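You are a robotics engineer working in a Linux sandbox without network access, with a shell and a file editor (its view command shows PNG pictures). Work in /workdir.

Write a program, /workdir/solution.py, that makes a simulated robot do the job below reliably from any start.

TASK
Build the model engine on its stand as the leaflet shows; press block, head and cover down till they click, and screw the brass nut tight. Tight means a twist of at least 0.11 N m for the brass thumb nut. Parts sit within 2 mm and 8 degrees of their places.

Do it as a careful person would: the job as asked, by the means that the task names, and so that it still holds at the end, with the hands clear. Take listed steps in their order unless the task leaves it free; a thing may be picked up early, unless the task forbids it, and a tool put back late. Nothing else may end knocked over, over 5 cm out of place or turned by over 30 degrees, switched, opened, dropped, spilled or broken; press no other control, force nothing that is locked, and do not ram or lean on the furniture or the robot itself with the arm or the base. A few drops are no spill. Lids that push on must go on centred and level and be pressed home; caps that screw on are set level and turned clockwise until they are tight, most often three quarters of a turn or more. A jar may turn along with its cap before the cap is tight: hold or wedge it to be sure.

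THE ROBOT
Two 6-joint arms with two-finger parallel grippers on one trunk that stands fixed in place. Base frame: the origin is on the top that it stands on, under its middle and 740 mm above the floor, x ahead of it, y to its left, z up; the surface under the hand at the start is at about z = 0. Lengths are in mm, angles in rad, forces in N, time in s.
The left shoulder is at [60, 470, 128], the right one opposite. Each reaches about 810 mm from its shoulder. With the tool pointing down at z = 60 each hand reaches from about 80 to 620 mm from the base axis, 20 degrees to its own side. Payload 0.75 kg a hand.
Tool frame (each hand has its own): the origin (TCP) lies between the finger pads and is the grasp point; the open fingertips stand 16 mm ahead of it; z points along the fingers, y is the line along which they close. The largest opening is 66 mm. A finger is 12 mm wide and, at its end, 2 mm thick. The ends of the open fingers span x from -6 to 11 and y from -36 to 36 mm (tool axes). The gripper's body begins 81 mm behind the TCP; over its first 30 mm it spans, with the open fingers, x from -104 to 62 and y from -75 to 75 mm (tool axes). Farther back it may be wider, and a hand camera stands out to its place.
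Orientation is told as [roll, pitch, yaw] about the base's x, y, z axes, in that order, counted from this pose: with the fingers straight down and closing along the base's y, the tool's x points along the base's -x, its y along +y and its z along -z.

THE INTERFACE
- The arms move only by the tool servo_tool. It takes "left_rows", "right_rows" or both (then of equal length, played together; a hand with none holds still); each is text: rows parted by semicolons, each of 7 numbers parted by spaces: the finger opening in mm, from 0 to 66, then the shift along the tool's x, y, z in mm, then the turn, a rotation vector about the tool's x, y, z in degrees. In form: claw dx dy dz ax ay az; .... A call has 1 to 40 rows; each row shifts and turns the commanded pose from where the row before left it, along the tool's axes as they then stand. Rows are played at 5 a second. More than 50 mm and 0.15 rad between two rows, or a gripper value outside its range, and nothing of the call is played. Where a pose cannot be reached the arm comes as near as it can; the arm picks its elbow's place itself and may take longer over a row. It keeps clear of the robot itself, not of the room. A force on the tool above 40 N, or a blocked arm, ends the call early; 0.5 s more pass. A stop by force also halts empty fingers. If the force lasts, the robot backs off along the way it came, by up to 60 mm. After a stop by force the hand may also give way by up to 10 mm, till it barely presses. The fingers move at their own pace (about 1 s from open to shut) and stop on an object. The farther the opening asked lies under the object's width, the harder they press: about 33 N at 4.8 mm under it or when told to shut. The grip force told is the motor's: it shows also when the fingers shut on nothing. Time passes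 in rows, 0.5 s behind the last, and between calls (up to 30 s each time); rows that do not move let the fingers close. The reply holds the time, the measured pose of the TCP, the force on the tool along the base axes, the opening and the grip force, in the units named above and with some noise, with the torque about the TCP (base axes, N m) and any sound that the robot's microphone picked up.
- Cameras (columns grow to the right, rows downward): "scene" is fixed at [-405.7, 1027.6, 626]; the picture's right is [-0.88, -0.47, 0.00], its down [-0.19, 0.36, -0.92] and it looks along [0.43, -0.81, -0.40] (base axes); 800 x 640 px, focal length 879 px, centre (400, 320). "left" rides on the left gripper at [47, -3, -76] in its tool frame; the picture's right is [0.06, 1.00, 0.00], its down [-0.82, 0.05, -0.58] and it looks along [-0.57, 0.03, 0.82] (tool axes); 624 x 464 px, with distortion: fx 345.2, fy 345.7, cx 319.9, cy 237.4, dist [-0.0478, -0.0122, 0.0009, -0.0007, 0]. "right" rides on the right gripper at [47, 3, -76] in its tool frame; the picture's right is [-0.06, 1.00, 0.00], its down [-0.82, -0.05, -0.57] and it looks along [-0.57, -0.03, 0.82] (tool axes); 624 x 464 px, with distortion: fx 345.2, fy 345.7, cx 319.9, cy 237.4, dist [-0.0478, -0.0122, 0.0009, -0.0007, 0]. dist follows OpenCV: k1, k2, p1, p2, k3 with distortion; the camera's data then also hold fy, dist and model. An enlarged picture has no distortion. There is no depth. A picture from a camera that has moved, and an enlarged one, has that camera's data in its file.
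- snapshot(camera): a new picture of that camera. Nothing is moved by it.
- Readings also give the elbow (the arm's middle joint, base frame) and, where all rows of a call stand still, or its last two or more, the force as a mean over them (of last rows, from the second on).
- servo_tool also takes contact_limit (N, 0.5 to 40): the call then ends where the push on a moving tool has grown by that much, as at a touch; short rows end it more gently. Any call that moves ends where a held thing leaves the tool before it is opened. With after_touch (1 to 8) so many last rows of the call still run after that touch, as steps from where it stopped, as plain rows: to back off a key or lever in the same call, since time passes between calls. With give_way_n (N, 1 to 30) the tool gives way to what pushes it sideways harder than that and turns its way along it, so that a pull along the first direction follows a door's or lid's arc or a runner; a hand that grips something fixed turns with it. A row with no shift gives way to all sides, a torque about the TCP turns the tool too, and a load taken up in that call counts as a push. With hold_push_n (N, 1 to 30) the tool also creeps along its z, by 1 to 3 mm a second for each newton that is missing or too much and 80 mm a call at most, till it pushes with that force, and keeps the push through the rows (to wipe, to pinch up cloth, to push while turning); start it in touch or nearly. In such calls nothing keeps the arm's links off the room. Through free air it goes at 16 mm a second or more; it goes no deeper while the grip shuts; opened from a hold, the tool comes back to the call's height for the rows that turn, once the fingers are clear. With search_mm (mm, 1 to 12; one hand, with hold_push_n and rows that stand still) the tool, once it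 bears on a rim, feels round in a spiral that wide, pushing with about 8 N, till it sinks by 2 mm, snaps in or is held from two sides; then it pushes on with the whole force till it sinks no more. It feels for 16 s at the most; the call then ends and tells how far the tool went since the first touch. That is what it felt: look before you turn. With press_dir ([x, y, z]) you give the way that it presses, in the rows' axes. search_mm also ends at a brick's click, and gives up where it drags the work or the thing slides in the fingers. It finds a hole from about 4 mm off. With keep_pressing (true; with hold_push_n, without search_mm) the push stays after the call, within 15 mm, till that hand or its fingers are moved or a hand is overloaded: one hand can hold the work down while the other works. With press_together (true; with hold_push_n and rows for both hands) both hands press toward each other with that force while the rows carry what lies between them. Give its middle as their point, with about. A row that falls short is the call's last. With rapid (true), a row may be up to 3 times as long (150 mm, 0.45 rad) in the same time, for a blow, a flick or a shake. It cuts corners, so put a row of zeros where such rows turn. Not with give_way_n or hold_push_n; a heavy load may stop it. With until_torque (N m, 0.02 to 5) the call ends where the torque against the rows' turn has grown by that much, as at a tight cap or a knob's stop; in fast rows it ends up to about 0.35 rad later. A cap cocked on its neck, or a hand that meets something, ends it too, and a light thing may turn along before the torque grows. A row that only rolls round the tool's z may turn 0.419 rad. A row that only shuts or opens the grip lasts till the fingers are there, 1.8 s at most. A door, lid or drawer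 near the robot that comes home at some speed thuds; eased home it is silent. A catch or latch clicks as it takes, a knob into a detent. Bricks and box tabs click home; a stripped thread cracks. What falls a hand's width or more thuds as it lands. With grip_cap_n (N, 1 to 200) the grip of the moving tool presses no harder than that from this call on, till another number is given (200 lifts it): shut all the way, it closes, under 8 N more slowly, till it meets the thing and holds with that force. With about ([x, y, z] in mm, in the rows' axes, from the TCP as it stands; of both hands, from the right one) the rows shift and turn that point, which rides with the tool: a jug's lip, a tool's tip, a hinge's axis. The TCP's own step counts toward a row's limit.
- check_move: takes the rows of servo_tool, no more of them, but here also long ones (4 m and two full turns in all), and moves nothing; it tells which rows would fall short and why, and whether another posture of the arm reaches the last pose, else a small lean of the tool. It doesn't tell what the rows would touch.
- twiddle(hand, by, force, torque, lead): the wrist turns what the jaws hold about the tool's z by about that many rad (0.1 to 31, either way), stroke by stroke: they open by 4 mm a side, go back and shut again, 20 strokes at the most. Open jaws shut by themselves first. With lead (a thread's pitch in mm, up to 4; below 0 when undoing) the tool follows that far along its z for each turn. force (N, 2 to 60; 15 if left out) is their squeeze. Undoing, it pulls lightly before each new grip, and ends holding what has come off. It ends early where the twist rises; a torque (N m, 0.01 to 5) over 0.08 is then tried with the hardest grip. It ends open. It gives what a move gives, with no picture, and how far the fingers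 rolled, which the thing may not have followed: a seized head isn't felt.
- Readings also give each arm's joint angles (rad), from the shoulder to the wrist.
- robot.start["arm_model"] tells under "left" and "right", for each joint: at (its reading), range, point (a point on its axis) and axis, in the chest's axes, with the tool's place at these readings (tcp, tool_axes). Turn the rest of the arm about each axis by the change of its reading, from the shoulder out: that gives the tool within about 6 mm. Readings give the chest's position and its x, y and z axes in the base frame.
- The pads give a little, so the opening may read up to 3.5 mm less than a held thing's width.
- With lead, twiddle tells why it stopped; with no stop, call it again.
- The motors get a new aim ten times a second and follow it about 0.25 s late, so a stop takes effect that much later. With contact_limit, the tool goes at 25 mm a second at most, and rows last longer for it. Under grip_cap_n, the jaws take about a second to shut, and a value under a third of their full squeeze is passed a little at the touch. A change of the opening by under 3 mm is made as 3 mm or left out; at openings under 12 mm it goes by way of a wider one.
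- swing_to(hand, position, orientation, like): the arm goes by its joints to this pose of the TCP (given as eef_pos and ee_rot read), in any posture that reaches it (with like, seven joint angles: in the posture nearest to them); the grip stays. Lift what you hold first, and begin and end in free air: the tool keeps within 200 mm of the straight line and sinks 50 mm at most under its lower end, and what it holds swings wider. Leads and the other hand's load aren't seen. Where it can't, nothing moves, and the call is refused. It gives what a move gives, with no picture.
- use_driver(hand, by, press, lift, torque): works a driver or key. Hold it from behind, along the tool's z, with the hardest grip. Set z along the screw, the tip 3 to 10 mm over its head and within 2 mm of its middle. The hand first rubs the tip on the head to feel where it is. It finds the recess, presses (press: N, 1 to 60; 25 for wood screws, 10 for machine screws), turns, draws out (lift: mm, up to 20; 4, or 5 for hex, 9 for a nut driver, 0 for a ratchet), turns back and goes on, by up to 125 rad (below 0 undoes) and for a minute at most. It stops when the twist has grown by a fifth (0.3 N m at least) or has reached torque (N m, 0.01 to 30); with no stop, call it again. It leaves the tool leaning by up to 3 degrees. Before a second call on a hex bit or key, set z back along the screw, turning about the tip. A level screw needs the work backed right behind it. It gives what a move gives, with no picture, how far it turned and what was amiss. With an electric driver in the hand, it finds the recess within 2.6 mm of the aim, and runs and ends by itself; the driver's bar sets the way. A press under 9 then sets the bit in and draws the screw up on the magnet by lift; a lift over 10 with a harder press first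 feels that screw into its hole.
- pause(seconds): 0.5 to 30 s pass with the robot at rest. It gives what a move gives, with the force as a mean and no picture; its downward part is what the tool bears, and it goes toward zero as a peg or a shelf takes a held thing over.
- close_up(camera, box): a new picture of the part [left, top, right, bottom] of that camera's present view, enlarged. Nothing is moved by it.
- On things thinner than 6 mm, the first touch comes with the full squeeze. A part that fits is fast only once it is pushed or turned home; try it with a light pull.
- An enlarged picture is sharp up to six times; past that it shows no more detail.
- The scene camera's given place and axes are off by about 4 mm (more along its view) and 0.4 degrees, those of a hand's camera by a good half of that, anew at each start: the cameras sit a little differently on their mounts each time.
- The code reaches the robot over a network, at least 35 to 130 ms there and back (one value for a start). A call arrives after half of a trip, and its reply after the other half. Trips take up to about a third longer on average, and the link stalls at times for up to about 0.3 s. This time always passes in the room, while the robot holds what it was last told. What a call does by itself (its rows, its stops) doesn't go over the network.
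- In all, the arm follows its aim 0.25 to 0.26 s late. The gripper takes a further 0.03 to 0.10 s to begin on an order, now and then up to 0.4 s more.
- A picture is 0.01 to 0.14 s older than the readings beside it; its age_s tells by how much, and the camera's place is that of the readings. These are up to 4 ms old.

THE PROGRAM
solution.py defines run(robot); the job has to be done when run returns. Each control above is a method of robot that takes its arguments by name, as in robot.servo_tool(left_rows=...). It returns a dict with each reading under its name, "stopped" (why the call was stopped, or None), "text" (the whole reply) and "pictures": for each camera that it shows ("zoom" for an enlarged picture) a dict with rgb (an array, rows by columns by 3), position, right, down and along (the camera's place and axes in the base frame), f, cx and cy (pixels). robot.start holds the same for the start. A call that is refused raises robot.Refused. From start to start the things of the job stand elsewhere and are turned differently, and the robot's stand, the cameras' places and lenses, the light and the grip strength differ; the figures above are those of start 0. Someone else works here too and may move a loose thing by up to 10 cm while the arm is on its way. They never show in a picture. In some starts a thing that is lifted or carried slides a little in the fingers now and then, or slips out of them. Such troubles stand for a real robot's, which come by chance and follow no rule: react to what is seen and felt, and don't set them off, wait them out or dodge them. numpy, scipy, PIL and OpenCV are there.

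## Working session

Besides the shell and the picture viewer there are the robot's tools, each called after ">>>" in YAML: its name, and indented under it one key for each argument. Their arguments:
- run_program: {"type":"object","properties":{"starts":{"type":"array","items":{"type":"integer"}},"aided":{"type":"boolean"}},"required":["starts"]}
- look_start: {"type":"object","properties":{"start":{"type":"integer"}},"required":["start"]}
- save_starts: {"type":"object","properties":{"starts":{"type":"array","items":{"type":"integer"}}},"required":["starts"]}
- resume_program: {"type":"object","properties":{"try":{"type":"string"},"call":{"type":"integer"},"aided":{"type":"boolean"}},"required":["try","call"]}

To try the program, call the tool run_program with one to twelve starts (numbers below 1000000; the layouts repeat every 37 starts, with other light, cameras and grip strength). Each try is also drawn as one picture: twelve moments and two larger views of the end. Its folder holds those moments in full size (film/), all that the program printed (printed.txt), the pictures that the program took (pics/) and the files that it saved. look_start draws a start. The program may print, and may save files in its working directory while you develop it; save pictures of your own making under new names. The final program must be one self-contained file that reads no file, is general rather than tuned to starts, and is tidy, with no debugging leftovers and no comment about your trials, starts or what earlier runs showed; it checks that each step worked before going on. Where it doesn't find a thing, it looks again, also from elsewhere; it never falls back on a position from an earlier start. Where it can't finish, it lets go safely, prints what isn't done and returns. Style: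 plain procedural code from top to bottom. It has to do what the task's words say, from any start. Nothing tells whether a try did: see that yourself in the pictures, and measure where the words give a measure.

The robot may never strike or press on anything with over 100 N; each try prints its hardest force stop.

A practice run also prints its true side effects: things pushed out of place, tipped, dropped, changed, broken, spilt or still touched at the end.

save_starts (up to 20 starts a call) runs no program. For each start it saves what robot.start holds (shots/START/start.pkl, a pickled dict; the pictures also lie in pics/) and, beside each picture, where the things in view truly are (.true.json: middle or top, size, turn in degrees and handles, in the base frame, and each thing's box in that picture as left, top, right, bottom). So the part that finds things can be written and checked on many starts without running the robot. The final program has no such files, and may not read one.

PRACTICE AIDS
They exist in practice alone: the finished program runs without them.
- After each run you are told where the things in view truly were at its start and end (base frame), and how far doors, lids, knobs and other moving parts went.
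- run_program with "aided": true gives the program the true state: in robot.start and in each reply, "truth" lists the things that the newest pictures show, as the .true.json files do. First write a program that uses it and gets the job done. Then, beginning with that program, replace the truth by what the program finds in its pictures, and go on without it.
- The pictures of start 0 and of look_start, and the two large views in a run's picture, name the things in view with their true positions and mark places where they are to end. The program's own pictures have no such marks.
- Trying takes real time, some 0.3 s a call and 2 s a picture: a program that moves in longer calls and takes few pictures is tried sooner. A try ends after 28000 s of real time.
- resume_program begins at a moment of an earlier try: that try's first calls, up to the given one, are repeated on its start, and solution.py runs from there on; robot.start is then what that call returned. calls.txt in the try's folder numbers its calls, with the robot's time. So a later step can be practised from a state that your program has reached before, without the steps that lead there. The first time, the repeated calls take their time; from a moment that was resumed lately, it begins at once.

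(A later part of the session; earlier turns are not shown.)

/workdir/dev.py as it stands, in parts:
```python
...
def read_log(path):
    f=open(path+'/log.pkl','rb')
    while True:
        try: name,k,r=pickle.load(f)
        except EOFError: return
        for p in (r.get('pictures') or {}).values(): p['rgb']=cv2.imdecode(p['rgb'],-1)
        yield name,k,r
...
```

```bash
cd /workdir
cat > t3.py <<'P'
exec(open('dev.py').read())
for run in '022','023':
  for i,(n,k,r) in enumerate(read_log(f'runs/{run}_start10')):
    if r.get('heard'): print(run,927+i,n,r['t'],r['heard'],r['left_joint angles'])
    if r.get('truth') and (i<60 or run=='022'): print(run,927+i,[t['centre'] for t in r['truth'] if 'boot' in t['name']])
    if run=='022' and 1093<=927+i<=1104 and 'left_eef_pos' in r: print(927+i,r['left_eef_pos'],r['left_joint angles'],r['left_ft_force'],r['left_width'])
P
python t3.py; ls runs/023_start10/film runs/023_start10/pics | tr '\n' ' '
```

```text
022 927 [[248.0, 48.0, 189.0], [248.0, -36.0, 189.0], [248.0, -8.0, 189.0], [248.0, 20.0, 189.0]]
022 928 [[248.0, 48.0, 189.0], [248.0, -36.0, 189.0], [248.0, -8.0, 189.0], [248.0, 20.0, 189.0]]
022 929 [[248.0, 48.0, 189.0], [248.0, -36.0, 189.0], [248.0, -8.0, 189.0], [248.0, 20.0, 189.0]]
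022 930 [[248.0, 48.0, 189.0], [248.0, -36.0, 189.0], [248.0, -8.0, 189.0], [248.0, 20.0, 189.0]]
022 931 [[248.0, 48.0, 189.0], [248.0, -36.0, 189.0], [248.0, -8.0, 189.0], [248.0, 20.0, 189.0]]
022 932 [[248.0, 48.0, 189.0], [248.0, -36.0, 189.0], [248.0, -8.0, 189.0], [248.0, 20.0, 189.0]]
022 933 [[248.0, 48.0, 189.0], [248.0, -36.0, 189.0], [248.0, -8.0, 189.0], [248.0, 20.0, 189.0]]
022 934 [[248.0, 48.0, 189.0], [248.0, -36.0, 189.0], [248.0, -8.0, 189.0], [248.0, 20.0, 189.0]]
022 935 [[248.0, 48.0, 189.0], [248.0, -36.0, 189.0], [248.0, -8.0, 189.0], [248.0, 20.0, 189.0]]
022 936 [[248.0, 48.0, 189.0], [248.0, -36.0, 189.0], [248.0, -8.0, 189.0], [248.0, 20.0, 189.0]]
022 937 [[248.0, 48.0, 189.0], [248.0, -36.0, 189.0], [248.0, -8.0, 189.0], [248.0, 20.0, 189.0]]
022 938 [[248.0, 48.0, 189.0], [248.0, -36.0, 189.0], [248.0, -8.0, 189.0], [248.0, 20.0, 189.0]]
022 939 [[248.0, 48.0, 189.0], [248.0, -36.0, 189.0], [248.0, -8.0, 189.0], [248.0, 20.0, 189.0]]
022 940 [[248.0, 48.0, 189.0], [248.0, -36.0, 189.0], [248.0, -8.0, 189.0], [248.0, 20.0, 189.0]]
022 941 [[248.0, 48.0, 189.0], [248.0, -36.0, 189.0], [248.0, -8.0, 189.0], [248.0, 20.0, 189.0]]
022 942 [[248.0, 48.0, 189.0], [248.0, -36.0, 189.0], [248.0, -8.0, 189.0], [248.0, 20.0, 189.0]]
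022 943 [[248.0, 48.0, 189.0], [248.0, -36.0, 189.0], [248.0, -8.0, 189.0], [248.0, 20.0, 189.0]]
022 944 [[248.0, 48.0, 189.0], [248.0, -36.0, 189.0], [248.0, -8.0, 189.0], [248.0, 20.0, 189.0]]
022 945 [[248.0, 48.0, 189.0], [248.0, -36.0, 189.0], [248.0, -8.0, 189.0], [248.0, 20.0, 189.0]]
022 946 [[248.0, 48.0, 189.0], [248.0, -36.0, 189.0], [248.0, -8.0, 189.0], [248.0, 20.0, 189.0]]
022 947 [[248.0, 48.0, 189.0], [248.0, -36.0, 189.0], [248.0, -8.0, 189.0], [248.0, 20.0, 189.0]]
022 948 [[248.0, 48.0, 189.0], [248.0, -36.0, 189.0], [248.0, -8.0, 189.0], [248.0, 20.0, 189.0]]
022 949 [[248.0, 48.0, 189.0], [248.0, -36.0, 189.0], [248.0, -8.0, 189.0], [248.0, 20.0, 189.0]]
022 950 [[248.0, 48.0, 189.0], [248.0, -36.0, 189.0], [248.0, -8.0, 189.0], [248.0, 20.0, 189.0]]
022 951 [[248.0, 48.0, 189.0], [248.0, -36.0, 189.0], [248.0, -8.0, 189.0], [248.0, 20.0, 189.0]]
022 952 [[248.0, 48.0, 189.0], [248.0, -36.0, 189.0], [248.0, -8.0, 189.0], [248.0, 20.0, 189.0]]
022 953 [[248.0, 48.0, 189.0], [248.0, -36.0, 189.0], [248.0, -8.0, 189.0], [248.0, 20.0, 189.0]]
022 954 [[248.0, 48.0, 189.0], [248.0, -36.0, 189.0], [248.0, -8.0, 189.0], [248.0, 20.0, 189.0]]
022 955 [[248.0, 48.0, 189.0], [248.0, -36.0, 189.0], [248.0, -8.0, 189.0], [248.0, 20.0, 189.0]]
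022 956 [[248.0, 48.0, 189.0], [248.0, -36.0, 189.0], [248.0, -8.0, 189.0], [248.0, 20.0, 189.0]]
022 957 [[248.0, 48.0, 189.0], [248.0, -36.0, 189.0], [248.0, -8.0, 189.0], [248.0, 20.0, 189.0]]
022 958 [[248.0, 48.0, 189.0], [248.0, -36.0, 189.0], [248.0, -8.0, 189.0], [248.0, 20.0, 189.0]]
022 959 [[248.0, 48.0, 189.0], [248.0, -36.0, 189.0], [248.0, -8.0, 189.0], [248.0, 20.0, 189.0]]
022 960 [[248.0, 48.0, 189.0], [248.0, -36.0, 189.0], [248.0, -8.0, 189.0], [248.0, 20.0, 189.0]]
022 961 [[248.0, 48.0, 189.0], [248.0, -36.0, 189.0], [248.0, -8.0, 189.0], [248.0, 20.0, 189.0]]
022 962 [[248.0, 48.0, 189.0], [248.0, -36.0, 189.0], [248.0, -8.0, 189.0], [248.0, 20.0, 189.0]]
022 963 [[248.0, 48.0, 189.0], [248.0, -36.0, 189.0], [248.0, -8.0, 189.0], [248.0, 20.0, 189.0]]
022 964 [[249.0, 47.0, 189.0], [248.0, -37.0, 189.0], [248.0, -9.0, 189.0], [249.0, 19.0, 189.0]]
022 965 [[249.0, 47.0, 189.0], [248.0, -37.0, 189.0], [248.0, -9.0, 189.0], [249.0, 19.0, 189.0]]
022 966 [[249.0, 47.0, 189.0], [248.0, -37.0, 189.0], [248.0, -8.0, 189.0], [249.0, 19.0, 189.0]]
022 967 [[249.0, 47.0, 189.0], [248.0, -37.0, 189.0], [248.0, -8.0, 189.0], [249.0, 19.0, 189.0]]
022 968 [[249.0, 47.0, 189.0], [248.0, -37.0, 189.0], [248.0, -8.0, 189.0], [249.0, 19.0, 189.0]]
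022 969 [[249.0, 47.0, 189.0], [248.0, -37.0, 189.0], [248.0, -8.0, 189.0], [249.0, 19.0, 189.0]]
022 970 [[249.0, 47.0, 189.0], [248.0, -37.0, 189.0], [248.0, -8.0, 189.0], [249.0, 19.0, 189.0]]
022 971 [[249.0, 47.0, 189.0], [248.0, -37.0, 189.0], [248.0, -8.0, 189.0], [249.0, 19.0, 189.0]]
022 972 [[249.0, 47.0, 189.0], [248.0, -37.0, 189.0], [248.0, -8.0, 189.0], [249.0, 19.0, 189.0]]
022 973 [[249.0, 47.0, 189.0], [248.0, -37.0, 189.0], [248.0, -8.0, 189.0], [249.0, 19.0, 189.0]]
022 974 [[249.0, 47.0, 189.0], [248.0, -37.0, 189.0], [248.0, -8.0, 189.0], [249.0, 19.0, 189.0]]
022 975 [[249.0, 47.0, 189.0], [248.0, -37.0, 189.0], [248.0, -8.0, 189.0], [249.0, 19.0, 189.0]]
022 976 [[249.0, 47.0, 189.0], [248.0, -37.0, 189.0], [248.0, -8.0, 189.0], [249.0, 19.0, 189.0]]
022 977 [[249.0, 47.0, 189.0], [248.0, -37.0, 189.0], [248.0, -8.0, 189.0], [249.0, 19.0, 189.0]]
022 978 [[249.0, 47.0, 189.0], [248.0, -37.0, 189.0], [248.0, -8.0, 189.0], [249.0, 19.0, 189.0]]
022 979 [[249.0, 47.0, 189.0], [248.0, -37.0, 189.0], [248.0, -8.0, 189.0], [249.0, 19.0, 189.0]]
022 980 [[249.0, 47.0, 189.0], [248.0, -37.0, 189.0], [248.0, -8.0, 189.0], [249.0, 19.0, 189.0]]
022 981 [[249.0, 47.0, 189.0], [248.0, -37.0, 189.0], [248.0, -8.0, 189.0], [249.0, 19.0, 189.0]]
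022 982 [[249.0, 47.0, 189.0], [248.0, -37.0, 189.0], [248.0, -8.0, 189.0], [249.0, 19.0, 189.0]]
022 983 [[249.0, 47.0, 189.0], [249.0, -36.0, 189.0], [249.0, -8.0, 189.0], [249.0, 20.0, 189.0]]
022 984 [[249.0, 47.0, 189.0], [249.0, -36.0, 189.0], [249.0, -8.0, 189.0], [249.0, 20.0, 189.0]]
022 985 [[249.0, 48.0, 189.0], [249.0, -36.0, 189.0], [249.0, -8.0, 189.0], [249.0, 20.0, 189.0]]
022 986 [[249.0, 48.0, 189.0], [249.0, -36.0, 189.0], [249.0, -8.0, 189.0], [249.0, 20.0, 189.0]]
022 987 [[249.0, 48.0, 189.0], [249.0, -36.0, 189.0], [249.0, -8.0, 189.0], [249.0, 20.0, 189.0]]
022 988 [[249.0, 48.0, 189.0], [249.0, -36.0, 189.0], [249.0, -8.0, 189.0], [249.0, 20.0, 189.0]]
022 989 [[249.0, 48.0, 189.0], [249.0, -36.0, 189.0], [249.0, -8.0, 189.0], [249.0, 20.0, 189.0]]
022 990 [[250.0, 47.0, 189.0], [249.0, -37.0, 189.0], [249.0, -9.0, 189.0], [250.0, 19.0, 189.0]]
022 991 [[250.0, 47.0, 189.0], [249.0, -37.0, 189.0], [249.0, -9.0, 189.0], [250.0, 19.0, 189.0]]
022 992 [[250.0, 47.0, 189.0], [250.0, -37.0, 189.0], [250.0, -9.0, 189.0], [250.0, 19.0, 189.0]]
022 993 [[250.0, 47.0, 189.0], [250.0, -37.0, 189.0], [250.0, -9.0, 189.0], [250.0, 19.0, 189.0]]
022 994 [[250.0, 47.0, 189.0], [250.0, -37.0, 189.0], [250.0, -9.0, 189.0], [250.0, 19.0, 189.0]]
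022 995 [[250.0, 47.0, 189.0], [250.0, -37.0, 189.0], [250.0, -9.0, 189.0], [250.0, 19.0, 189.0]]
022 996 [[250.0, 47.0, 189.0], [250.0, -37.0, 189.0], [249.0, -9.0, 189.0], [250.0, 19.0, 189.0]]
022 997 [[250.0, 47.0, 189.0], [250.0, -37.0, 189.0], [249.0, -9.0, 189.0], [250.0, 19.0, 189.0]]
022 998 [[250.0, 47.0, 189.0], [250.0, -37.0, 189.0], [250.0, -9.0, 189.0], [250.0, 19.0, 189.0]]
022 999 [[250.0, 47.0, 189.0], [250.0, -37.0, 189.0], [250.0, -9.0, 189.0], [250.0, 19.0, 189.0]]
022 1000 [[250.0, 47.0, 189.0], [250.0, -37.0, 189.0], [250.0, -9.0, 189.0], [250.0, 19.0, 189.0]]
022 1001 [[250.0, 47.0, 189.0], [250.0, -37.0, 189.0], [250.0, -9.0, 189.0], [250.0, 19.0, 189.0]]
022 1002 [[250.0, 47.0, 189.0], [250.0, -37.0, 189.0], [250.0, -9.0, 189.0], [250.0, 19.0, 189.0]]
022 1003 [[250.0, 47.0, 189.0], [250.0, -37.0, 189.0], [250.0, -9.0, 189.0], [250.0, 19.0, 189.0]]
022 1004 [[250.0, 47.0, 189.0], [250.0, -37.0, 189.0], [250.0, -9.0, 189.0], [250.0, 19.0, 189.0]]
022 1005 [[250.0, 47.0, 189.0], [250.0, -37.0, 189.0], [250.0, -9.0, 189.0], [250.0, 19.0, 189.0]]
022 1006 [[250.0, 47.0, 189.0], [250.0, -37.0, 189.0], [250.0, -9.0, 189.0], [250.0, 19.0, 189.0]]
022 1007 [[250.0, 47.0, 189.0], [250.0, -37.0, 189.0], [250.0, -9.0, 189.0], [250.0, 19.0, 189.0]]
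022 1008 [[250.0, 47.0, 189.0], [250.0, -37.0, 189.0], [250.0, -9.0, 189.0], [250.0, 19.0, 189.0]]
022 1009 [[250.0, 47.0, 189.0], [250.0, -37.0, 189.0], [250.0, -9.0, 189.0], [250.0, 19.0, 189.0]]
022 1010 [[250.0, 47.0, 189.0], [250.0, -37.0, 189.0], [250.0, -9.0, 189.0], [250.0, 19.0, 189.0]]
022 1011 [[250.0, 47.0, 189.0], [250.0, -37.0, 189.0], [250.0, -9.0, 189.0], [250.0, 19.0, 189.0]]
022 1012 [[250.0, 47.0, 189.0], [250.0, -37.0, 189.0], [250.0, -9.0, 189.0], [250.0, 19.0, 189.0]]
022 1013 [[251.0, 47.0, 189.0], [250.0, -37.0, 189.0], [250.0, -9.0, 189.0], [250.0, 19.0, 189.0]]
022 1014 [[251.0, 47.0, 189.0], [250.0, -37.0, 189.0], [250.0, -9.0, 189.0], [250.0, 19.0, 189.0]]
022 1015 [[251.0, 47.0, 189.0], [250.0, -37.0, 189.0], [250.0, -9.0, 189.0], [250.0, 19.0, 189.0]]
022 1016 [[251.0, 47.0, 189.0], [250.0, -37.0, 189.0], [250.0, -9.0, 189.0], [250.0, 19.0, 189.0]]
022 1017 [[251.0, 47.0, 189.0], [250.0, -37.0, 189.0], [250.0, -9.0, 189.0], [250.0, 19.0, 189.0]]
022 1018 [[251.0, 47.0, 189.0], [250.0, -37.0, 189.0], [250.0, -9.0, 189.0], [250.0, 19.0, 189.0]]
022 1019 [[251.0, 47.0, 189.0], [250.0, -37.0, 189.0], [250.0, -9.0, 189.0], [250.0, 19.0, 189.0]]
022 1020 [[251.0, 47.0, 189.0], [250.0, -37.0, 189.0], [250.0, -9.0, 189.0], [250.0, 19.0, 189.0]]
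022 1021 [[251.0, 47.0, 189.0], [250.0, -37.0, 189.0], [250.0, -9.0, 189.0], [250.0, 19.0, 189.0]]
022 1022 [[251.0, 47.0, 189.0], [250.0, -37.0, 189.0], [250.0, -9.0, 189.0], [251.0, 19.0, 189.0]]
022 1023 [[251.0, 47.0, 189.0], [250.0, -37.0, 189.0], [250.0, -9.0, 189.0], [251.0, 19.0, 189.0]]
022 1024 [[251.0, 47.0, 189.0], [250.0, -37.0, 189.0], [250.0, -9.0, 189.0], [251.0, 19.0, 189.0]]
022 1025 [[251.0, 47.0, 189.0], [250.0, -37.0, 189.0], [250.0, -9.0, 189.0], [251.0, 19.0, 189.0]]
022 1026 [[251.0, 47.0, 189.0], [250.0, -37.0, 189.0], [250.0, -9.0, 189.0], [251.0, 19.0, 189.0]]
022 1027 [[251.0, 47.0, 189.0], [250.0, -37.0, 189.0], [250.0, -9.0, 189.0], [251.0, 19.0, 189.0]]
022 1028 [[251.0, 47.0, 189.0], [250.0, -37.0, 189.0], [250.0, -9.0, 189.0], [251.0, 19.0, 189.0]]
022 1029 [[251.0, 47.0, 189.0], [250.0, -37.0, 189.0], [250.0, -9.0, 189.0], [251.0, 19.0, 189.0]]
022 1030 [[251.0, 47.0, 189.0], [250.0, -37.0, 189.0], [250.0, -9.0, 189.0], [251.0, 19.0, 189.0]]
022 1031 [[251.0, 47.0, 189.0], [250.0, -37.0, 189.0], [250.0, -9.0, 189.0], [251.0, 19.0, 189.0]]
022 1032 [[251.0, 47.0, 189.0], [250.0, -37.0, 189.0], [250.0, -9.0, 189.0], [251.0, 19.0, 189.0]]
022 1033 [[251.0, 47.0, 189.0], [251.0, -37.0, 189.0], [250.0, -9.0, 189.0], [251.0, 19.0, 189.0]]
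022 1034 [[251.0, 47.0, 189.0], [251.0, -37.0, 189.0], [251.0, -9.0, 189.0], [251.0, 19.0, 189.0]]
022 1035 [[251.0, 47.0, 189.0], [251.0, -37.0, 189.0], [251.0, -9.0, 189.0], [251.0, 19.0, 189.0]]
022 1036 [[251.0, 47.0, 189.0], [251.0, -37.0, 189.0], [251.0, -9.0, 189.0], [251.0, 19.0, 189.0]]
022 1037 [[251.0, 47.0, 189.0], [251.0, -37.0, 189.0], [251.0, -9.0, 189.0], [251.0, 19.0, 189.0]]
022 1038 [[251.0, 47.0, 189.0], [251.0, -37.0, 189.0], [251.0, -9.0, 189.0], [251.0, 19.0, 189.0]]
022 1039 [[253.0, 47.0, 189.0], [251.0, -36.0, 189.0], [251.0, -8.0, 189.0], [252.0, 19.0, 189.0]]
022 1040 [[253.0, 47.0, 189.0], [251.0, -36.0, 189.0], [251.0, -9.0, 189.0], [252.0, 19.0, 189.0]]
022 1041 [[253.0, 47.0, 189.0], [251.0, -36.0, 189.0], [251.0, -9.0, 189.0], [252.0, 19.0, 189.0]]
022 1042 [[253.0, 47.0, 189.0], [251.0, -36.0, 189.0], [251.0, -9.0, 189.0], [252.0, 19.0, 189.0]]
022 1043 [[253.0, 47.0, 189.0], [252.0, -36.0, 189.0], [252.0, -8.0, 189.0], [252.0, 19.0, 189.0]]
022 1044 [[253.0, 47.0, 189.0], [252.0, -36.0, 189.0], [252.0, -8.0, 189.0], [252.0, 19.0, 189.0]]
022 1045 [[253.0, 47.0, 189.0], [252.0, -36.0, 189.0], [252.0, -8.0, 189.0], [253.0, 19.0, 189.0]]
022 1046 [[253.0, 47.0, 189.0], [252.0, -36.0, 189.0], [252.0, -9.0, 189.0], [253.0, 19.0, 189.0]]
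022 1047 [[253.0, 47.0, 189.0], [252.0, -36.0, 189.0], [252.0, -9.0, 189.0], [253.0, 19.0, 189.0]]
022 1048 [[253.0, 47.0, 189.0], [252.0, -36.0, 189.0], [252.0, -9.0, 189.0], [253.0, 19.0, 189.0]]
022 1049 [[253.0, 47.0, 189.0], [252.0, -36.0, 189.0], [252.0, -9.0, 189.0], [253.0, 19.0, 189.0]]
022 1050 [[253.0, 47.0, 189.0], [252.0, -36.0, 189.0], [252.0, -9.0, 189.0], [253.0, 19.0, 189.0]]
022 1051 [[253.0, 47.0, 189.0], [252.0, -37.0, 189.0], [252.0, -9.0, 189.0], [253.0, 19.0, 189.0]]
022 1052 [[253.0, 47.0, 189.0], [252.0, -37.0, 189.0], [252.0, -9.0, 189.0], [253.0, 19.0, 189.0]]
022 1053 [[253.0, 47.0, 189.0], [252.0, -37.0, 189.0], [252.0, -9.0, 189.0], [253.0, 19.0, 189.0]]
022 1054 [[253.0, 47.0, 189.0], [252.0, -37.0, 189.0], [252.0, -9.0, 189.0], [253.0, 19.0, 189.0]]
022 1055 [[253.0, 47.0, 189.0], [252.0, -37.0, 189.0], [252.0, -9.0, 189.0], [253.0, 19.0, 189.0]]
022 1056 [[253.0, 47.0, 189.0], [252.0, -37.0, 189.0], [252.0, -9.0, 189.0], [253.0, 19.0, 189.0]]
022 1057 [[253.0, 47.0, 189.0], [252.0, -37.0, 189.0], [252.0, -9.0, 189.0], [253.0, 19.0, 189.0]]
022 1058 [[253.0, 47.0, 189.0], [252.0, -37.0, 189.0], [252.0, -9.0, 189.0], [253.0, 19.0, 189.0]]
022 1059 [[253.0, 47.0, 189.0], [252.0, -37.0, 189.0], [252.0, -9.0, 189.0], [253.0, 19.0, 189.0]]
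022 1060 [[253.0, 47.0, 189.0], [252.0, -37.0, 189.0], [252.0, -9.0, 189.0], [253.0, 19.0, 189.0]]
022 1061 [[253.0, 47.0, 189.0], [252.0, -37.0, 189.0], [252.0, -9.0, 189.0], [253.0, 19.0, 189.0]]
022 1062 [[253.0, 47.0, 189.0], [252.0, -37.0, 189.0], [252.0, -9.0, 189.0], [253.0, 19.0, 189.0]]
022 1063 [[253.0, 47.0, 189.0], [252.0, -37.0, 189.0], [252.0, -9.0, 189.0], [253.0, 19.0, 189.0]]
022 1064 [[253.0, 47.0, 189.0], [252.0, -37.0, 189.0], [252.0, -9.0, 189.0], [253.0, 19.0, 189.0]]
022 1065 [[253.0, 47.0, 189.0], [252.0, -37.0, 189.0], [252.0, -9.0, 189.0], [253.0, 19.0, 189.0]]
022 1066 [[253.0, 47.0, 189.0], [252.0, -37.0, 189.0], [252.0, -9.0, 189.0], [253.0, 19.0, 189.0]]
022 1067 [[253.0, 47.0, 189.0], [252.0, -37.0, 189.0], [252.0, -9.0, 189.0], [253.0, 19.0, 189.0]]
022 1068 [[253.0, 47.0, 189.0], [252.0, -37.0, 189.0], [252.0, -9.0, 189.0], [253.0, 19.0, 189.0]]
022 1069 [[253.0, 47.0, 189.0], [252.0, -37.0, 189.0], [252.0, -9.0, 189.0], [253.0, 19.0, 189.0]]
022 1070 [[253.0, 47.0, 189.0], [252.0, -36.0, 189.0], [252.0, -8.0, 189.0], [253.0, 19.0, 189.0]]
022 1071 [[254.0, 47.0, 189.0], [252.0, -36.0, 189.0], [252.0, -8.0, 189.0], [253.0, 19.0, 189.0]]
022 1072 [[253.0, 47.0, 189.0], [252.0, -37.0, 189.0], [252.0, -9.0, 189.0], [253.0, 19.0, 189.0]]
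022 1073 [[254.0, 47.0, 189.0], [252.0, -37.0, 189.0], [253.0, -9.0, 189.0], [253.0, 19.0, 189.0]]
022 1074 [[254.0, 47.0, 189.0], [252.0, -37.0, 189.0], [253.0, -9.0, 189.0], [253.0, 19.0, 189.0]]
022 1075 [[254.0, 47.0, 189.0], [252.0, -37.0, 189.0], [253.0, -9.0, 189.0], [253.0, 19.0, 189.0]]
022 1076 [[254.0, 47.0, 189.0], [252.0, -37.0, 189.0], [253.0, -9.0, 189.0], [253.0, 19.0, 189.0]]
022 1077 [[254.0, 47.0, 189.0], [252.0, -37.0, 189.0], [253.0, -9.0, 189.0], [253.0, 19.0, 189.0]]
022 1078 [[254.0, 47.0, 189.0], [252.0, -37.0, 189.0], [253.0, -9.0, 189.0], [253.0, 19.0, 189.0]]
022 1079 [[254.0, 47.0, 189.0], [252.0, -37.0, 189.0], [253.0, -9.0, 189.0], [253.0, 19.0, 189.0]]
< truncated lines 154-183 >
....0, -3.0, 189.0], [271.0, 25.0, 189.0]]
1101 [298.3, -3.9, 196.0] [1.264, 0.595, 0.0, 0.862, -0.436, 1.632, 1.44] [5.3, -7.4, 5.6] 36.0
022 1102 [[275.0, 53.0, 189.0], [263.0, -30.0, 189.0], [267.0, -3.0, 189.0], [271.0, 25.0, 189.0]]
1102 [298.3, -3.9, 196.0] [1.264, 0.595, 0.0, 0.862, -0.436, 1.632, 1.44] [4.7, 0.9, 1.3] 35.8
022 1103 [[275.0, 53.0, 189.0], [263.0, -30.0, 189.0], [266.0, -3.0, 189.0], [271.0, 25.0, 189.0]]
1103 [298.2, -3.9, 195.9] [1.265, 0.595, 0.0, 0.862, -0.436, 1.634, 1.44] [4.2, 0.2, 2.7] 35.8
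022 1104 [[275.0, 53.0, 189.0], [263.0, -30.0, 189.0], [266.0, -3.0, 189.0], [271.0, 25.0, 189.0]]
022 1105 [[275.0, 53.0, 189.0], [263.0, -30.0, 189.0], [267.0, -2.0, 189.0], [271.0, 25.0, 189.0]]
022 1106 [[275.0, 53.0, 189.0], [263.0, -30.0, 189.0], [267.0, -2.0, 189.0], [271.0, 25.0, 189.0]]
022 1107 [[275.0, 53.0, 189.0], [263.0, -30.0, 189.0], [267.0, -2.0, 189.0], [271.0, 25.0, 189.0]]
022 1108 [[275.0, 53.0, 189.0], [263.0, -30.0, 189.0], [267.0, -2.0, 189.0], [271.0, 25.0, 189.0]]
022 1109 [[275.0, 53.0, 189.0], [263.0, -30.0, 189.0], [267.0, -2.0, 189.0], [271.0, 25.0, 189.0]]
022 1110 [[275.0, 53.0, 189.0], [263.0, -30.0, 189.0], [266.0, -2.0, 189.0], [271.0, 25.0, 189.0]]
022 1111 [[275.0, 53.0, 189.0], [263.0, -30.0, 189.0], [266.0, -2.0, 189.0], [271.0, 25.0, 189.0]]
022 1112 [[275.0, 53.0, 189.0], [263.0, -29.0, 189.0], [266.0, -2.0, 189.0], [271.0, 25.0, 189.0]]
022 1113 [[275.0, 53.0, 189.0], [263.0, -29.0, 189.0], [266.0, -2.0, 189.0], [271.0, 25.0, 189.0]]
022 1114 [[275.0, 53.0, 189.0], [263.0, -29.0, 189.0], [266.0, -2.0, 189.0], [271.0, 25.0, 189.0]]
022 1115 [[275.0, 53.0, 189.0], [263.0, -29.0, 189.0], [266.0, -2.0, 189.0], [271.0, 25.0, 189.0]]
022 1116 [[275.0, 53.0, 189.0], [263.0, -29.0, 189.0], [266.0, -2.0, 189.0], [271.0, 25.0, 189.0]]
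022 1117 [[275.0, 53.0, 189.0], [263.0, -29.0, 189.0], [266.0, -2.0, 189.0], [271.0, 25.0, 189.0]]
022 1118 [[275.0, 53.0, 189.0], [263.0, -29.0, 189.0], [266.0, -2.0, 189.0], [271.0, 25.0, 189.0]]
022 1119 [[275.0, 53.0, 189.0], [263.0, -29.0, 189.0], [266.0, -2.0, 189.0], [271.0, 25.0, 189.0]]
022 1120 [[275.0, 53.0, 189.0], [263.0, -29.0, 189.0], [266.0, -2.0, 189.0], [271.0, 25.0, 189.0]]
022 1121 [[275.0, 53.0, 189.0], [263.0, -29.0, 189.0], [266.0, -2.0, 189.0], [271.0, 25.0, 189.0]]
022 1122 [[275.0, 53.0, 189.0], [263.0, -29.0, 189.0], [266.0, -2.0, 189.0], [271.0, 25.0, 189.0]]
022 1123 [[274.0, 54.0, 189.0], [262.0, -29.0, 189.0], [266.0, -2.0, 189.0], [270.0, 25.0, 189.0]]
022 1124 [[275.0, 53.0, 189.0], [263.0, -29.0, 189.0], [266.0, -2.0, 189.0], [271.0, 25.0, 189.0]]
022 1125 [[275.0, 53.0, 189.0], [263.0, -29.0, 189.0], [266.0, -2.0, 189.0], [271.0, 25.0, 189.0]]
022 1126 [[275.0, 54.0, 189.0], [263.0, -29.0, 189.0], [266.0, -2.0, 189.0], [271.0, 25.0, 189.0]]
022 1127 [[275.0, 54.0, 189.0], [262.0, -29.0, 189.0], [266.0, -2.0, 189.0], [271.0, 25.0, 189.0]]
022 1128 [[274.0, 54.0, 189.0], [262.0, -29.0, 189.0], [266.0, -2.0, 189.0], [271.0, 25.0, 189.0]]
022 1129 [[275.0, 53.0, 189.0], [262.0, -29.0, 189.0], [266.0, -2.0, 189.0], [271.0, 25.0, 189.0]]
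022 1130 [[274.0, 54.0, 189.0], [262.0, -29.0, 189.0], [266.0, -2.0, 189.0], [271.0, 25.0, 189.0]]
022 1131 [[274.0, 54.0, 189.0], [262.0, -29.0, 189.0], [266.0, -2.0, 189.0], [271.0, 25.0, 189.0]]
022 1132 [[274.0, 54.0, 189.0], [262.0, -29.0, 189.0], [266.0, -2.0, 189.0], [271.0, 25.0, 189.0]]
022 1133 [[274.0, 54.0, 189.0], [262.0, -29.0, 189.0], [266.0, -2.0, 189.0], [271.0, 25.0, 189.0]]
022 1134 [[274.0, 54.0, 189.0], [262.0, -29.0, 189.0], [266.0, -2.0, 189.0], [271.0, 25.0, 189.0]]
022 1135 [[274.0, 54.0, 189.0], [262.0, -29.0, 189.0], [266.0, -2.0, 189.0], [271.0, 25.0, 189.0]]
022 1136 [[274.0, 54.0, 189.0], [262.0, -29.0, 189.0], [266.0, -2.0, 189.0], [271.0, 25.0, 189.0]]
022 1137 [[274.0, 54.0, 189.0], [262.0, -29.0, 189.0], [266.0, -2.0, 189.0], [270.0, 26.0, 189.0]]
022 1138 [[274.0, 54.0, 189.0], [262.0, -29.0, 189.0], [266.0, -2.0, 189.0], [270.0, 25.0, 189.0]]
022 1139 [[274.0, 54.0, 189.0], [262.0, -29.0, 189.0], [266.0, -2.0, 189.0], [270.0, 26.0, 189.0]]
022 1140 [[274.0, 54.0, 189.0], [262.0, -29.0, 189.0], [266.0, -2.0, 189.0], [270.0, 25.0, 189.0]]
022 1141 [[274.0, 54.0, 189.0], [262.0, -29.0, 189.0], [266.0, -2.0, 189.0], [270.0, 26.0, 189.0]]
022 1142 [[274.0, 54.0, 189.0], [262.0, -29.0, 189.0], [266.0, -2.0, 189.0], [270.0, 26.0, 189.0]]
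022 1143 [[274.0, 54.0, 189.0], [262.0, -29.0, 189.0], [266.0, -2.0, 189.0], [270.0, 26.0, 189.0]]
022 1144 [[274.0, 54.0, 189.0], [262.0, -29.0, 189.0], [266.0, -2.0, 189.0], [270.0, 26.0, 189.0]]
022 1145 [[274.0, 54.0, 189.0], [262.0, -29.0, 189.0], [266.0, -2.0, 189.0], [270.0, 26.0, 189.0]]
022 1146 [[274.0, 54.0, 189.0], [262.0, -29.0, 189.0], [266.0, -2.0, 189.0], [270.0, 26.0, 189.0]]
022 1147 [[274.0, 54.0, 189.0], [262.0, -29.0, 189.0], [266.0, -2.0, 189.0], [270.0, 26.0, 189.0]]
022 1148 [[274.0, 54.0, 189.0], [262.0, -29.0, 189.0], [266.0, -2.0, 189.0], [270.0, 26.0, 189.0]]
022 1149 [[274.0, 54.0, 189.0], [262.0, -29.0, 189.0], [266.0, -2.0, 189.0], [270.0, 26.0, 189.0]]
022 1150 [[274.0, 54.0, 189.0], [262.0, -29.0, 189.0], [266.0, -2.0, 189.0], [270.0, 26.0, 189.0]]
022 1151 [[274.0, 54.0, 189.0], [262.0, -29.0, 189.0], [266.0, -2.0, 189.0], [270.0, 26.0, 189.0]]
022 1152 [[274.0, 54.0, 189.0], [262.0, -29.0, 189.0], [266.0, -2.0, 189.0], [270.0, 26.0, 189.0]]
022 1153 [[274.0, 54.0, 189.0], [262.0, -29.0, 189.0], [265.0, -2.0, 189.0], [270.0, 26.0, 189.0]]
022 1154 [[273.0, 54.0, 189.0], [261.0, -29.0, 189.0], [265.0, -2.0, 189.0], [270.0, 26.0, 189.0]]
022 1155 [[274.0, 54.0, 189.0], [262.0, -29.0, 189.0], [265.0, -2.0, 189.0], [270.0, 26.0, 189.0]]
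022 1156 [[274.0, 54.0, 189.0], [262.0, -29.0, 189.0], [265.0, -2.0, 189.0], [270.0, 26.0, 189.0]]
022 1157 [[274.0, 54.0, 189.0], [262.0, -29.0, 189.0], [265.0, -2.0, 189.0], [270.0, 26.0, 189.0]]
022 1158 [[274.0, 54.0, 189.0], [262.0, -29.0, 189.0], [265.0, -2.0, 189.0], [270.0, 26.0, 189.0]]
022 1159 [[273.0, 54.0, 189.0], [261.0, -29.0, 189.0], [264.0, -2.0, 189.0], [269.0, 26.0, 189.0]]
022 1160 [[273.0, 54.0, 189.0], [261.0, -29.0, 189.0], [265.0, -2.0, 189.0], [269.0, 26.0, 189.0]]
022 1161 [[274.0, 54.0, 189.0], [261.0, -29.0, 189.0], [265.0, -2.0, 189.0], [269.0, 26.0, 189.0]]
022 1162 [[274.0, 54.0, 189.0], [261.0, -29.0, 189.0], [265.0, -2.0, 189.0], [269.0, 26.0, 189.0]]
022 1163 [[274.0, 54.0, 189.0], [261.0, -29.0, 189.0], [265.0, -2.0, 189.0], [269.0, 26.0, 189.0]]
022 1164 [[274.0, 54.0, 189.0], [261.0, -29.0, 189.0], [265.0, -2.0, 189.0], [269.0, 26.0, 189.0]]
022 1165 [[274.0, 54.0, 189.0], [261.0, -29.0, 189.0], [265.0, -2.0, 189.0], [269.0, 26.0, 189.0]]
022 1166 [[273.0, 54.0, 189.0], [261.0, -29.0, 189.0], [265.0, -2.0, 189.0], [269.0, 26.0, 189.0]]
022 1167 [[273.0, 54.0, 189.0], [261.0, -29.0, 189.0], [265.0, -2.0, 189.0], [269.0, 26.0, 189.0]]
022 1168 servo_tool 1785.8 thud, thud [1.337, 0.649, 0.0, 0.661, -0.424, 1.798, 0.937]
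022 1168 [[335.0, 135.0, 23.0], [126.0, -112.0, 16.0], [264.0, -3.0, 193.0], [269.0, 26.0, 189.0]]
022 1169 [[565.0, 301.0, 7.0], [45.0, -192.0, 7.0], [265.0, -2.0, 189.0], [269.0, 26.0, 189.0]]
023 927 [[248.0, 48.0, 189.0], [248.0, -36.0, 189.0], [248.0, -8.0, 189.0], [248.0, 20.0, 189.0]]
023 928 [[248.0, 48.0, 189.0], [248.0, -36.0, 189.0], [248.0, -8.0, 189.0], [248.0, 20.0, 189.0]]
023 929 [[248.0, 48.0, 189.0], [248.0, -36.0, 189.0], [248.0, -8.0, 189.0], [248.0, 20.0, 189.0]]
023 930 [[248.0, 48.0, 189.0], [248.0, -36.0, 189.0], [248.0, -8.0, 189.0], [248.0, 20.0, 189.0]]
023 931 [[248.0, 48.0, 189.0], [248.0, -36.0, 189.0], [248.0, -8.0, 189.0], [248.0, 20.0, 189.0]]
023 932 [[248.0, 48.0, 189.0], [248.0, -36.0, 189.0], [248.0, -8.0, 189.0], [248.0, 20.0, 189.0]]
023 933 [[248.0, 48.0, 189.0], [248.0, -36.0, 189.0], [248.0, -8.0, 189.0], [248.0, 20.0, 189.0]]
023 934 [[248.0, 48.0, 189.0], [248.0, -36.0, 189.0], [248.0, -8.0, 189.0], [248.0, 20.0, 189.0]]
023 935 [[248.0, 48.0, 189.0], [248.0, -36.0, 189.0], [248.0, -8.0, 189.0], [248.0, 20.0, 189.0]]
023 936 [[248.0, 48.0, 189.0], [248.0, -36.0, 189.0], [248.0, -8.0, 189.0], [248.0, 20.0, 189.0]]
023 937 [[248.0, 48.0, 189.0], [248.0, -36.0, 189.0], [248.0, -8.0, 189.0], [248.0, 20.0, 189.0]]
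023 938 [[248.0, 48.0, 189.0], [248.0, -36.0, 189.0], [248.0, -8.0, 189.0], [248.0, 20.0, 189.0]]
023 939 [[248.0, 48.0, 189.0], [248.0, -36.0, 189.0], [248.0, -8.0, 189.0], [248.0, 20.0, 189.0]]
023 940 [[248.0, 48.0, 189.0], [248.0, -36.0, 189.0], [248.0, -8.0, 189.0], [248.0, 20.0, 189.0]]
023 941 [[248.0, 48.0, 189.0], [248.0, -36.0, 189.0], [248.0, -8.0, 189.0], [248.0, 20.0, 189.0]]
023 942 [[248.0, 48.0, 189.0], [248.0, -36.0, 189.0], [248.0, -8.0, 189.0], [248.0, 20.0, 189.0]]
023 943 [[248.0, 48.0, 189.0], [248.0, -36.0, 189.0], [248.0, -8.0, 189.0], [248.0, 20.0, 189.0]]
023 944 [[248.0, 48.0, 189.0], [248.0, -36.0, 189.0], [248.0, -8.0, 189.0], [248.0, 20.0, 189.0]]
023 945 [[248.0, 48.0, 189.0], [248.0, -36.0, 189.0], [248.0, -8.0, 189.0], [248.0, 20.0, 189.0]]
023 946 [[248.0, 48.0, 189.0], [248.0, -36.0, 189.0], [248.0, -8.0, 189.0], [248.0, 20.0, 189.0]]
023 947 [[248.0, 48.0, 189.0], [248.0, -36.0, 189.0], [248.0, -8.0, 189.0], [248.0, 20.0, 189.0]]
023 948 [[248.0, 48.0, 189.0], [248.0, -36.0, 189.0], [248.0, -8.0, 189.0], [248.0, 20.0, 189.0]]
023 949 [[248.0, 48.0, 189.0], [248.0, -36.0, 189.0], [248.0, -8.0, 189.0], [248.0, 20.0, 189.0]]
023 950 [[248.0, 48.0, 189.0], [248.0, -36.0, 189.0], [248.0, -8.0, 189.0], [248.0, 20.0, 189.0]]
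023 951 [[248.0, 48.0, 189.0], [248.0, -36.0, 189.0], [248.0, -8.0, 189.0], [248.0, 20.0, 189.0]]
023 952 [[248.0, 48.0, 189.0], [248.0, -36.0, 189.0], [248.0, -8.0, 189.0], [248.0, 20.0, 189.0]]
023 953 [[248.0, 48.0, 189.0], [248.0, -36.0, 189.0], [248.0, -8.0, 189.0], [248.0, 20.0, 189.0]]
023 954 [[248.0, 48.0, 189.0], [248.0, -36.0, 189.0], [248.0, -8.0, 189.0], [248.0, 20.0, 189.0]]
023 955 [[248.0, 48.0, 189.0], [248.0, -36.0, 189.0], [248.0, -8.0, 189.0], [248.0, 20.0, 189.0]]
023 956 [[248.0, 48.0, 189.0], [248.0, -36.0, 189.0], [248.0, -8.0, 189.0], [248.0, 20.0, 189.0]]
023 957 [[248.0, 48.0, 189.0], [248.0, -36.0, 189.0], [248.0, -8.0, 189.0], [248.0, 20.0, 189.0]]
023 958 [[248.0, 48.0, 189.0], [248.0, -36.0, 189.0], [248.0, -8.0, 189.0], [248.0, 20.0, 189.0]]
023 959 [[248.0, 47.0, 189.0], [248.0, -36.0, 189.0], [248.0, -8.0, 189.0], [248.0, 20.0, 189.0]]
023 960 [[249.0, 47.0, 189.0], [248.0, -36.0, 189.0], [248.0, -8.0, 189.0], [248.0, 20.0, 189.0]]
023 961 [[249.0, 47.0, 189.0], [248.0, -36.0, 189.0], [248.0, -8.0, 189.0], [248.0, 20.0, 189.0]]
023 962 [[249.0, 47.0, 189.0], [248.0, -36.0, 189.0], [248.0, -8.0, 189.0], [248.0, 20.0, 189.0]]
023 963 [[249.0, 47.0, 189.0], [248.0, -36.0, 189.0], [248.0, -8.0, 189.0], [248.0, 20.0, 189.0]]
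023 964 [[249.0, 47.0, 189.0], [248.0, -36.0, 189.0], [248.0, -8.0, 189.0], [248.0, 20.0, 189.0]]
023 965 [[249.0, 47.0, 189.0], [248.0, -36.0, 189.0], [248.0, -8.0, 189.0], [248.0, 20.0, 189.0]]
023 966 [[249.0, 47.0, 189.0], [248.0, -36.0, 189.0], [248.0, -8.0, 189.0], [248.0, 20.0, 189.0]]
023 967 [[249.0, 47.0, 189.0], [248.0, -36.0, 189.0], [248.0, -8.0, 189.0], [248.0, 20.0, 189.0]]
023 968 [[249.0, 47.0, 189.0], [248.0, -36.0, 189.0], [248.0, -8.0, 189.0], [248.0, 20.0, 189.0]]
023 969 [[249.0, 47.0, 189.0], [248.0, -36.0, 189.0], [248.0, -8.0, 189.0], [248.0, 20.0, 189.0]]
023 970 [[249.0, 47.0, 189.0], [248.0, -36.0, 189.0], [248.0, -8.0, 189.0], [248.0, 20.0, 189.0]]
023 971 [[249.0, 47.0, 189.0], [248.0, -36.0, 189.0], [248.0, -8.0, 189.0], [248.0, 20.0, 189.0]]
023 972 [[249.0, 47.0, 189.0], [248.0, -36.0, 189.0], [248.0, -8.0, 189.0], [248.0, 20.0, 189.0]]
023 973 [[249.0, 47.0, 189.0], [248.0, -36.0, 189.0], [248.0, -8.0, 189.0], [248.0, 20.0, 189.0]]
023 974 [[249.0, 47.0, 189.0], [248.0, -36.0, 189.0], [248.0, -8.0, 189.0], [248.0, 20.0, 189.0]]
023 975 [[249.0, 47.0, 189.0], [248.0, -36.0, 189.0], [248.0, -8.0, 189.0], [248.0, 20.0, 189.0]]
023 976 [[249.0, 47.0, 189.0], [248.0, -36.0, 189.0], [248.0, -8.0, 189.0], [248.0, 20.0, 189.0]]
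023 977 [[249.0, 47.0, 189.0], [248.0, -36.0, 189.0], [248.0, -8.0, 189.0], [248.0, 20.0, 189.0]]
023 978 [[249.0, 47.0, 189.0], [248.0, -36.0, 189.0], [248.0, -8.0, 189.0], [248.0, 20.0, 189.0]]
023 979 twiddle 1415.4 thud, thud [1.096, 0.635, 0.0, 0.744, 0.012, 1.71, -3.058]
023 979 [[249.0, 48.0, 189.0], [241.0, -205.0, 17.0], [248.0, -8.0, 189.0], [249.0, 20.0, 189.0]]
023 980 [[249.0, 48.0, 189.0], [241.0, -205.0, 17.0], [248.0, -8.0, 189.0], [249.0, 20.0, 189.0]]
023 981 [[249.0, 48.0, 189.0], [241.0, -205.0, 17.0], [248.0, -8.0, 189.0], [249.0, 20.0, 189.0]]
023 982 [[248.0, 48.0, 189.0], [241.0, -205.0, 17.0], [248.0, -8.0, 189.0], [249.0, 20.0, 189.0]]
023 983 [[248.0, 48.0, 189.0], [241.0, -205.0, 17.0], [248.0, -8.0, 189.0], [249.0, 20.0, 189.0]]
023 984 [[248.0, 48.0, 189.0], [241.0, -205.0, 17.0], [248.0, -8.0, 189.0], [249.0, 20.0, 189.0]]
023 985 [[248.0, 48.0, 189.0], [241.0, -205.0, 17.0], [248.0, -8.0, 189.0], [249.0, 20.0, 189.0]]
023 986 [[248.0, 48.0, 189.0], [241.0, -205.0, 17.0], [248.0, -8.0, 189.0], [249.0, 20.0, 189.0]]
023 1145 servo_tool 1902.2 thud [1.187, 0.394, 0.0, 0.925, -0.063, 1.707, -2.859]
runs/023_start10/film: 00_1312s.png 01_1382s.png 02_1382s.png 03_1462s.png 04_1560s.png 05_1560s.png 06_1653s.png 07_1653s.png 08_1760s.png 09_1877s.png 10_1877s.png 11_1907s.png  runs/023_start10/pics: 1004_right.json 1004_right.png 1005_zoom.json 1005_zoom.png 1006_left.json 1006_left.png 1007_zoom.json 1007_zoom.png 1009_right.json 1009_right.png 1010_zoom.json 1010_zoom.png 1011_left.json 1011_left.png 1012_zoom.json 1012_zoom.png 1024_right.json 1024_right.png 1025_zoom.json 1025_zoom.png 1027_right.json 1027_right.png 1028_zoom.json 1028_zoom.png 1031_left.json 1031_left.png 1037_left.json 1037_left.png 1040_left.json 1040_left.png 1044_left.json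 1044_left.png 1047_left.json 1047_left.png 1051_left.json 1051_left.png 1054_left.json 1054_left.png 1070_left.json 1070_left.png 1081_left.json 1081_left.png 1082_zoom.json 1082_zoom.png 1084_left.json 1084_left.png 1085_zoom.json 1085_zoom.png 1087_left.json 1087_left.png 1098_left.json 1098_left.png 1102_left.json 1102_left.png 1105_left.json 1105_left.png 1108_left.json 1108_left.png 1113_left.json 1113_left.png 1116_left.json 1116_left.png 1132_left.json 1132_left.png 1139_left.json 1139_left.png 1147_left.json 1147_left.png 1148_zoom.json 1148_zoom.png 1150_left.json 1150_left.png 1151_zoom.json 1151_zoom.png 1153_left.json 1153_left.png 1163_left.json 1163_left.png 1167_left.json 1167_left.png 1170_left.json 1170_left.png 1173_left.json 1173_left.png 1176_left.json 1176_left.png 1180_left.json 1180_left.png 1197_left.json 1197_left.png 1204_left.json 1204_left.png 985_zoom.json 985_zoom.png 987_right.json 987_right.png 988_zoom.json 988_zoom.png 990_right.json 990_right.png 991_zoom.json 991_zoom.png 993_right.json 993_right.png 994_zoom.json 994_zoom.png 
```

```bash
cd /workdir && cat > t3.py <<'P'
exec(open('dev.py').read())
for run,calls in ('022',(1164,1165,1166,1167,1168,1169)),('023',(1141,1142,1143,1144,1145)):
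  for i,(n,k,r) in enumerate(read_log(f'runs/{run}_start10')):
    if 927+i in calls: print(927+i,r['t'],k.get('left_rows','').count(';')+1,r['left_eef_pos'],r['left_width'],r['left_ft_force'],[(t['name'][-4:],*map(int,t['centre'])) for t in r['truth'] if t['name'][-4:] in('tand',' nut')+(('boot',) if run=='023' else ())])
print([t for t in r['truth'] if 'boot' in t['name']][0])
P
python t3.py; ls runs/022_start10/ | grep -v "^[cs][0-9]" | tr '\n' ' '; tail -5 runs/022_start10/calls.txt | cut -c1-200
```

```text
1164 1781.0 1 [289.6, -7.5, 194.7] 0.0 [5.2, -8.7, 6.2] [(' nut', 325, 4, 185), ('tand', 282, 10, 76)]
1165 1781.7 1 [289.6, -7.6, 194.7] 0.0 [5.5, -9.2, 4.4] [(' nut', 325, 4, 185), ('tand', 282, 10, 76)]
1166 1782.9 2 [290.3, -6.8, 195.1] 6.0 [2.4, 1.9, 0.2] [(' nut', 325, 4, 185), ('tand', 282, 10, 76)]
1167 1783.9 2 [290.4, -6.8, 195.0] 6.0 [2.1, 2.2, -0.3] [(' nut', 325, 4, 185), ('tand', 282, 10, 76)]
1168 1785.8 7 [258.9, -18.3, 225.3] 6.0 [-4.0, 19.9, -8.7] [(' nut', 325, 4, 185), ('tand', 282, 10, 76)]
1169 1787.4 2 [258.7, -18.4, 226.2] 66.0 [-3.8, 19.9, -7.5] [(' nut', 325, 4, 185), ('tand', 282, 10, 76)]
1141 1896.8 2 [292.6, 1.3, 194.1] 29.8 [9.3, -8.7, 4.0] [('boot', 247, 48, 189), ('boot', 241, -205, 17), ('boot', 247, -8, 189), ('boot', 247, 20, 189), (' nut', 306, 6, 189), ('tand', 263, 6, 76)]
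1142 1897.8 2 [292.5, 1.4, 194.0] 29.8 [8.7, -8.4, 3.6] [('boot', 247, 48, 189), ('boot', 241, -205, 17), ('boot', 247, -8, 189), ('boot', 247, 20, 189), (' nut', 306, 6, 189), ('tand', 263, 6, 76)]
1143 1899.3 2 [300.0, 6.5, 195.2] 64.8 [13.0, -12.1, 8.4] [('boot', 248, 48, 189), ('boot', 241, -205, 17), ('boot', 248, -8, 189), ('boot', 248, 20, 189), (' nut', 306, 6, 189), ('tand', 263, 6, 76)]
1144 1900.3 2 [299.8, 6.4, 195.3] 64.8 [12.5, -12.6, 8.3] [('boot', 247, 48, 189), ('boot', 241, -205, 17), ('boot', 247, -8, 189), ('boot', 247, 20, 189), (' nut', 306, 6, 189), ('tand', 263, 6, 76)]
1145 1902.2 6 [252.8, 26.2, 258.8] 65.8 [7.4, -17.7, 6.4] [('boot', 248, 48, 189), ('boot', 241, -205, 17), ('boot', 131, -19, 16), ('boot', 228, 23, 193), (' nut', 306, 6, 189), ('tand', 263, 6, 76)]
{'name': 'spark plug boot', 'centre': [248.0, 48.0, 189.0], 'size': [14.0, 14.0, 26.0], 'yaw': 153.0, 'tilt': 0, 'foot_top_z': [176.0, 201.0]}
calls.txt dbg.txt film film.png log.pkl pics printed.txt solution.py state1169.pkl state927.pkl 1165 1781.7 s servo_tool
1166 1782.9 s servo_tool
1167 1783.9 s servo_tool
1168 1785.8 s servo_tool
1169 1787.4 s servo_tool
```

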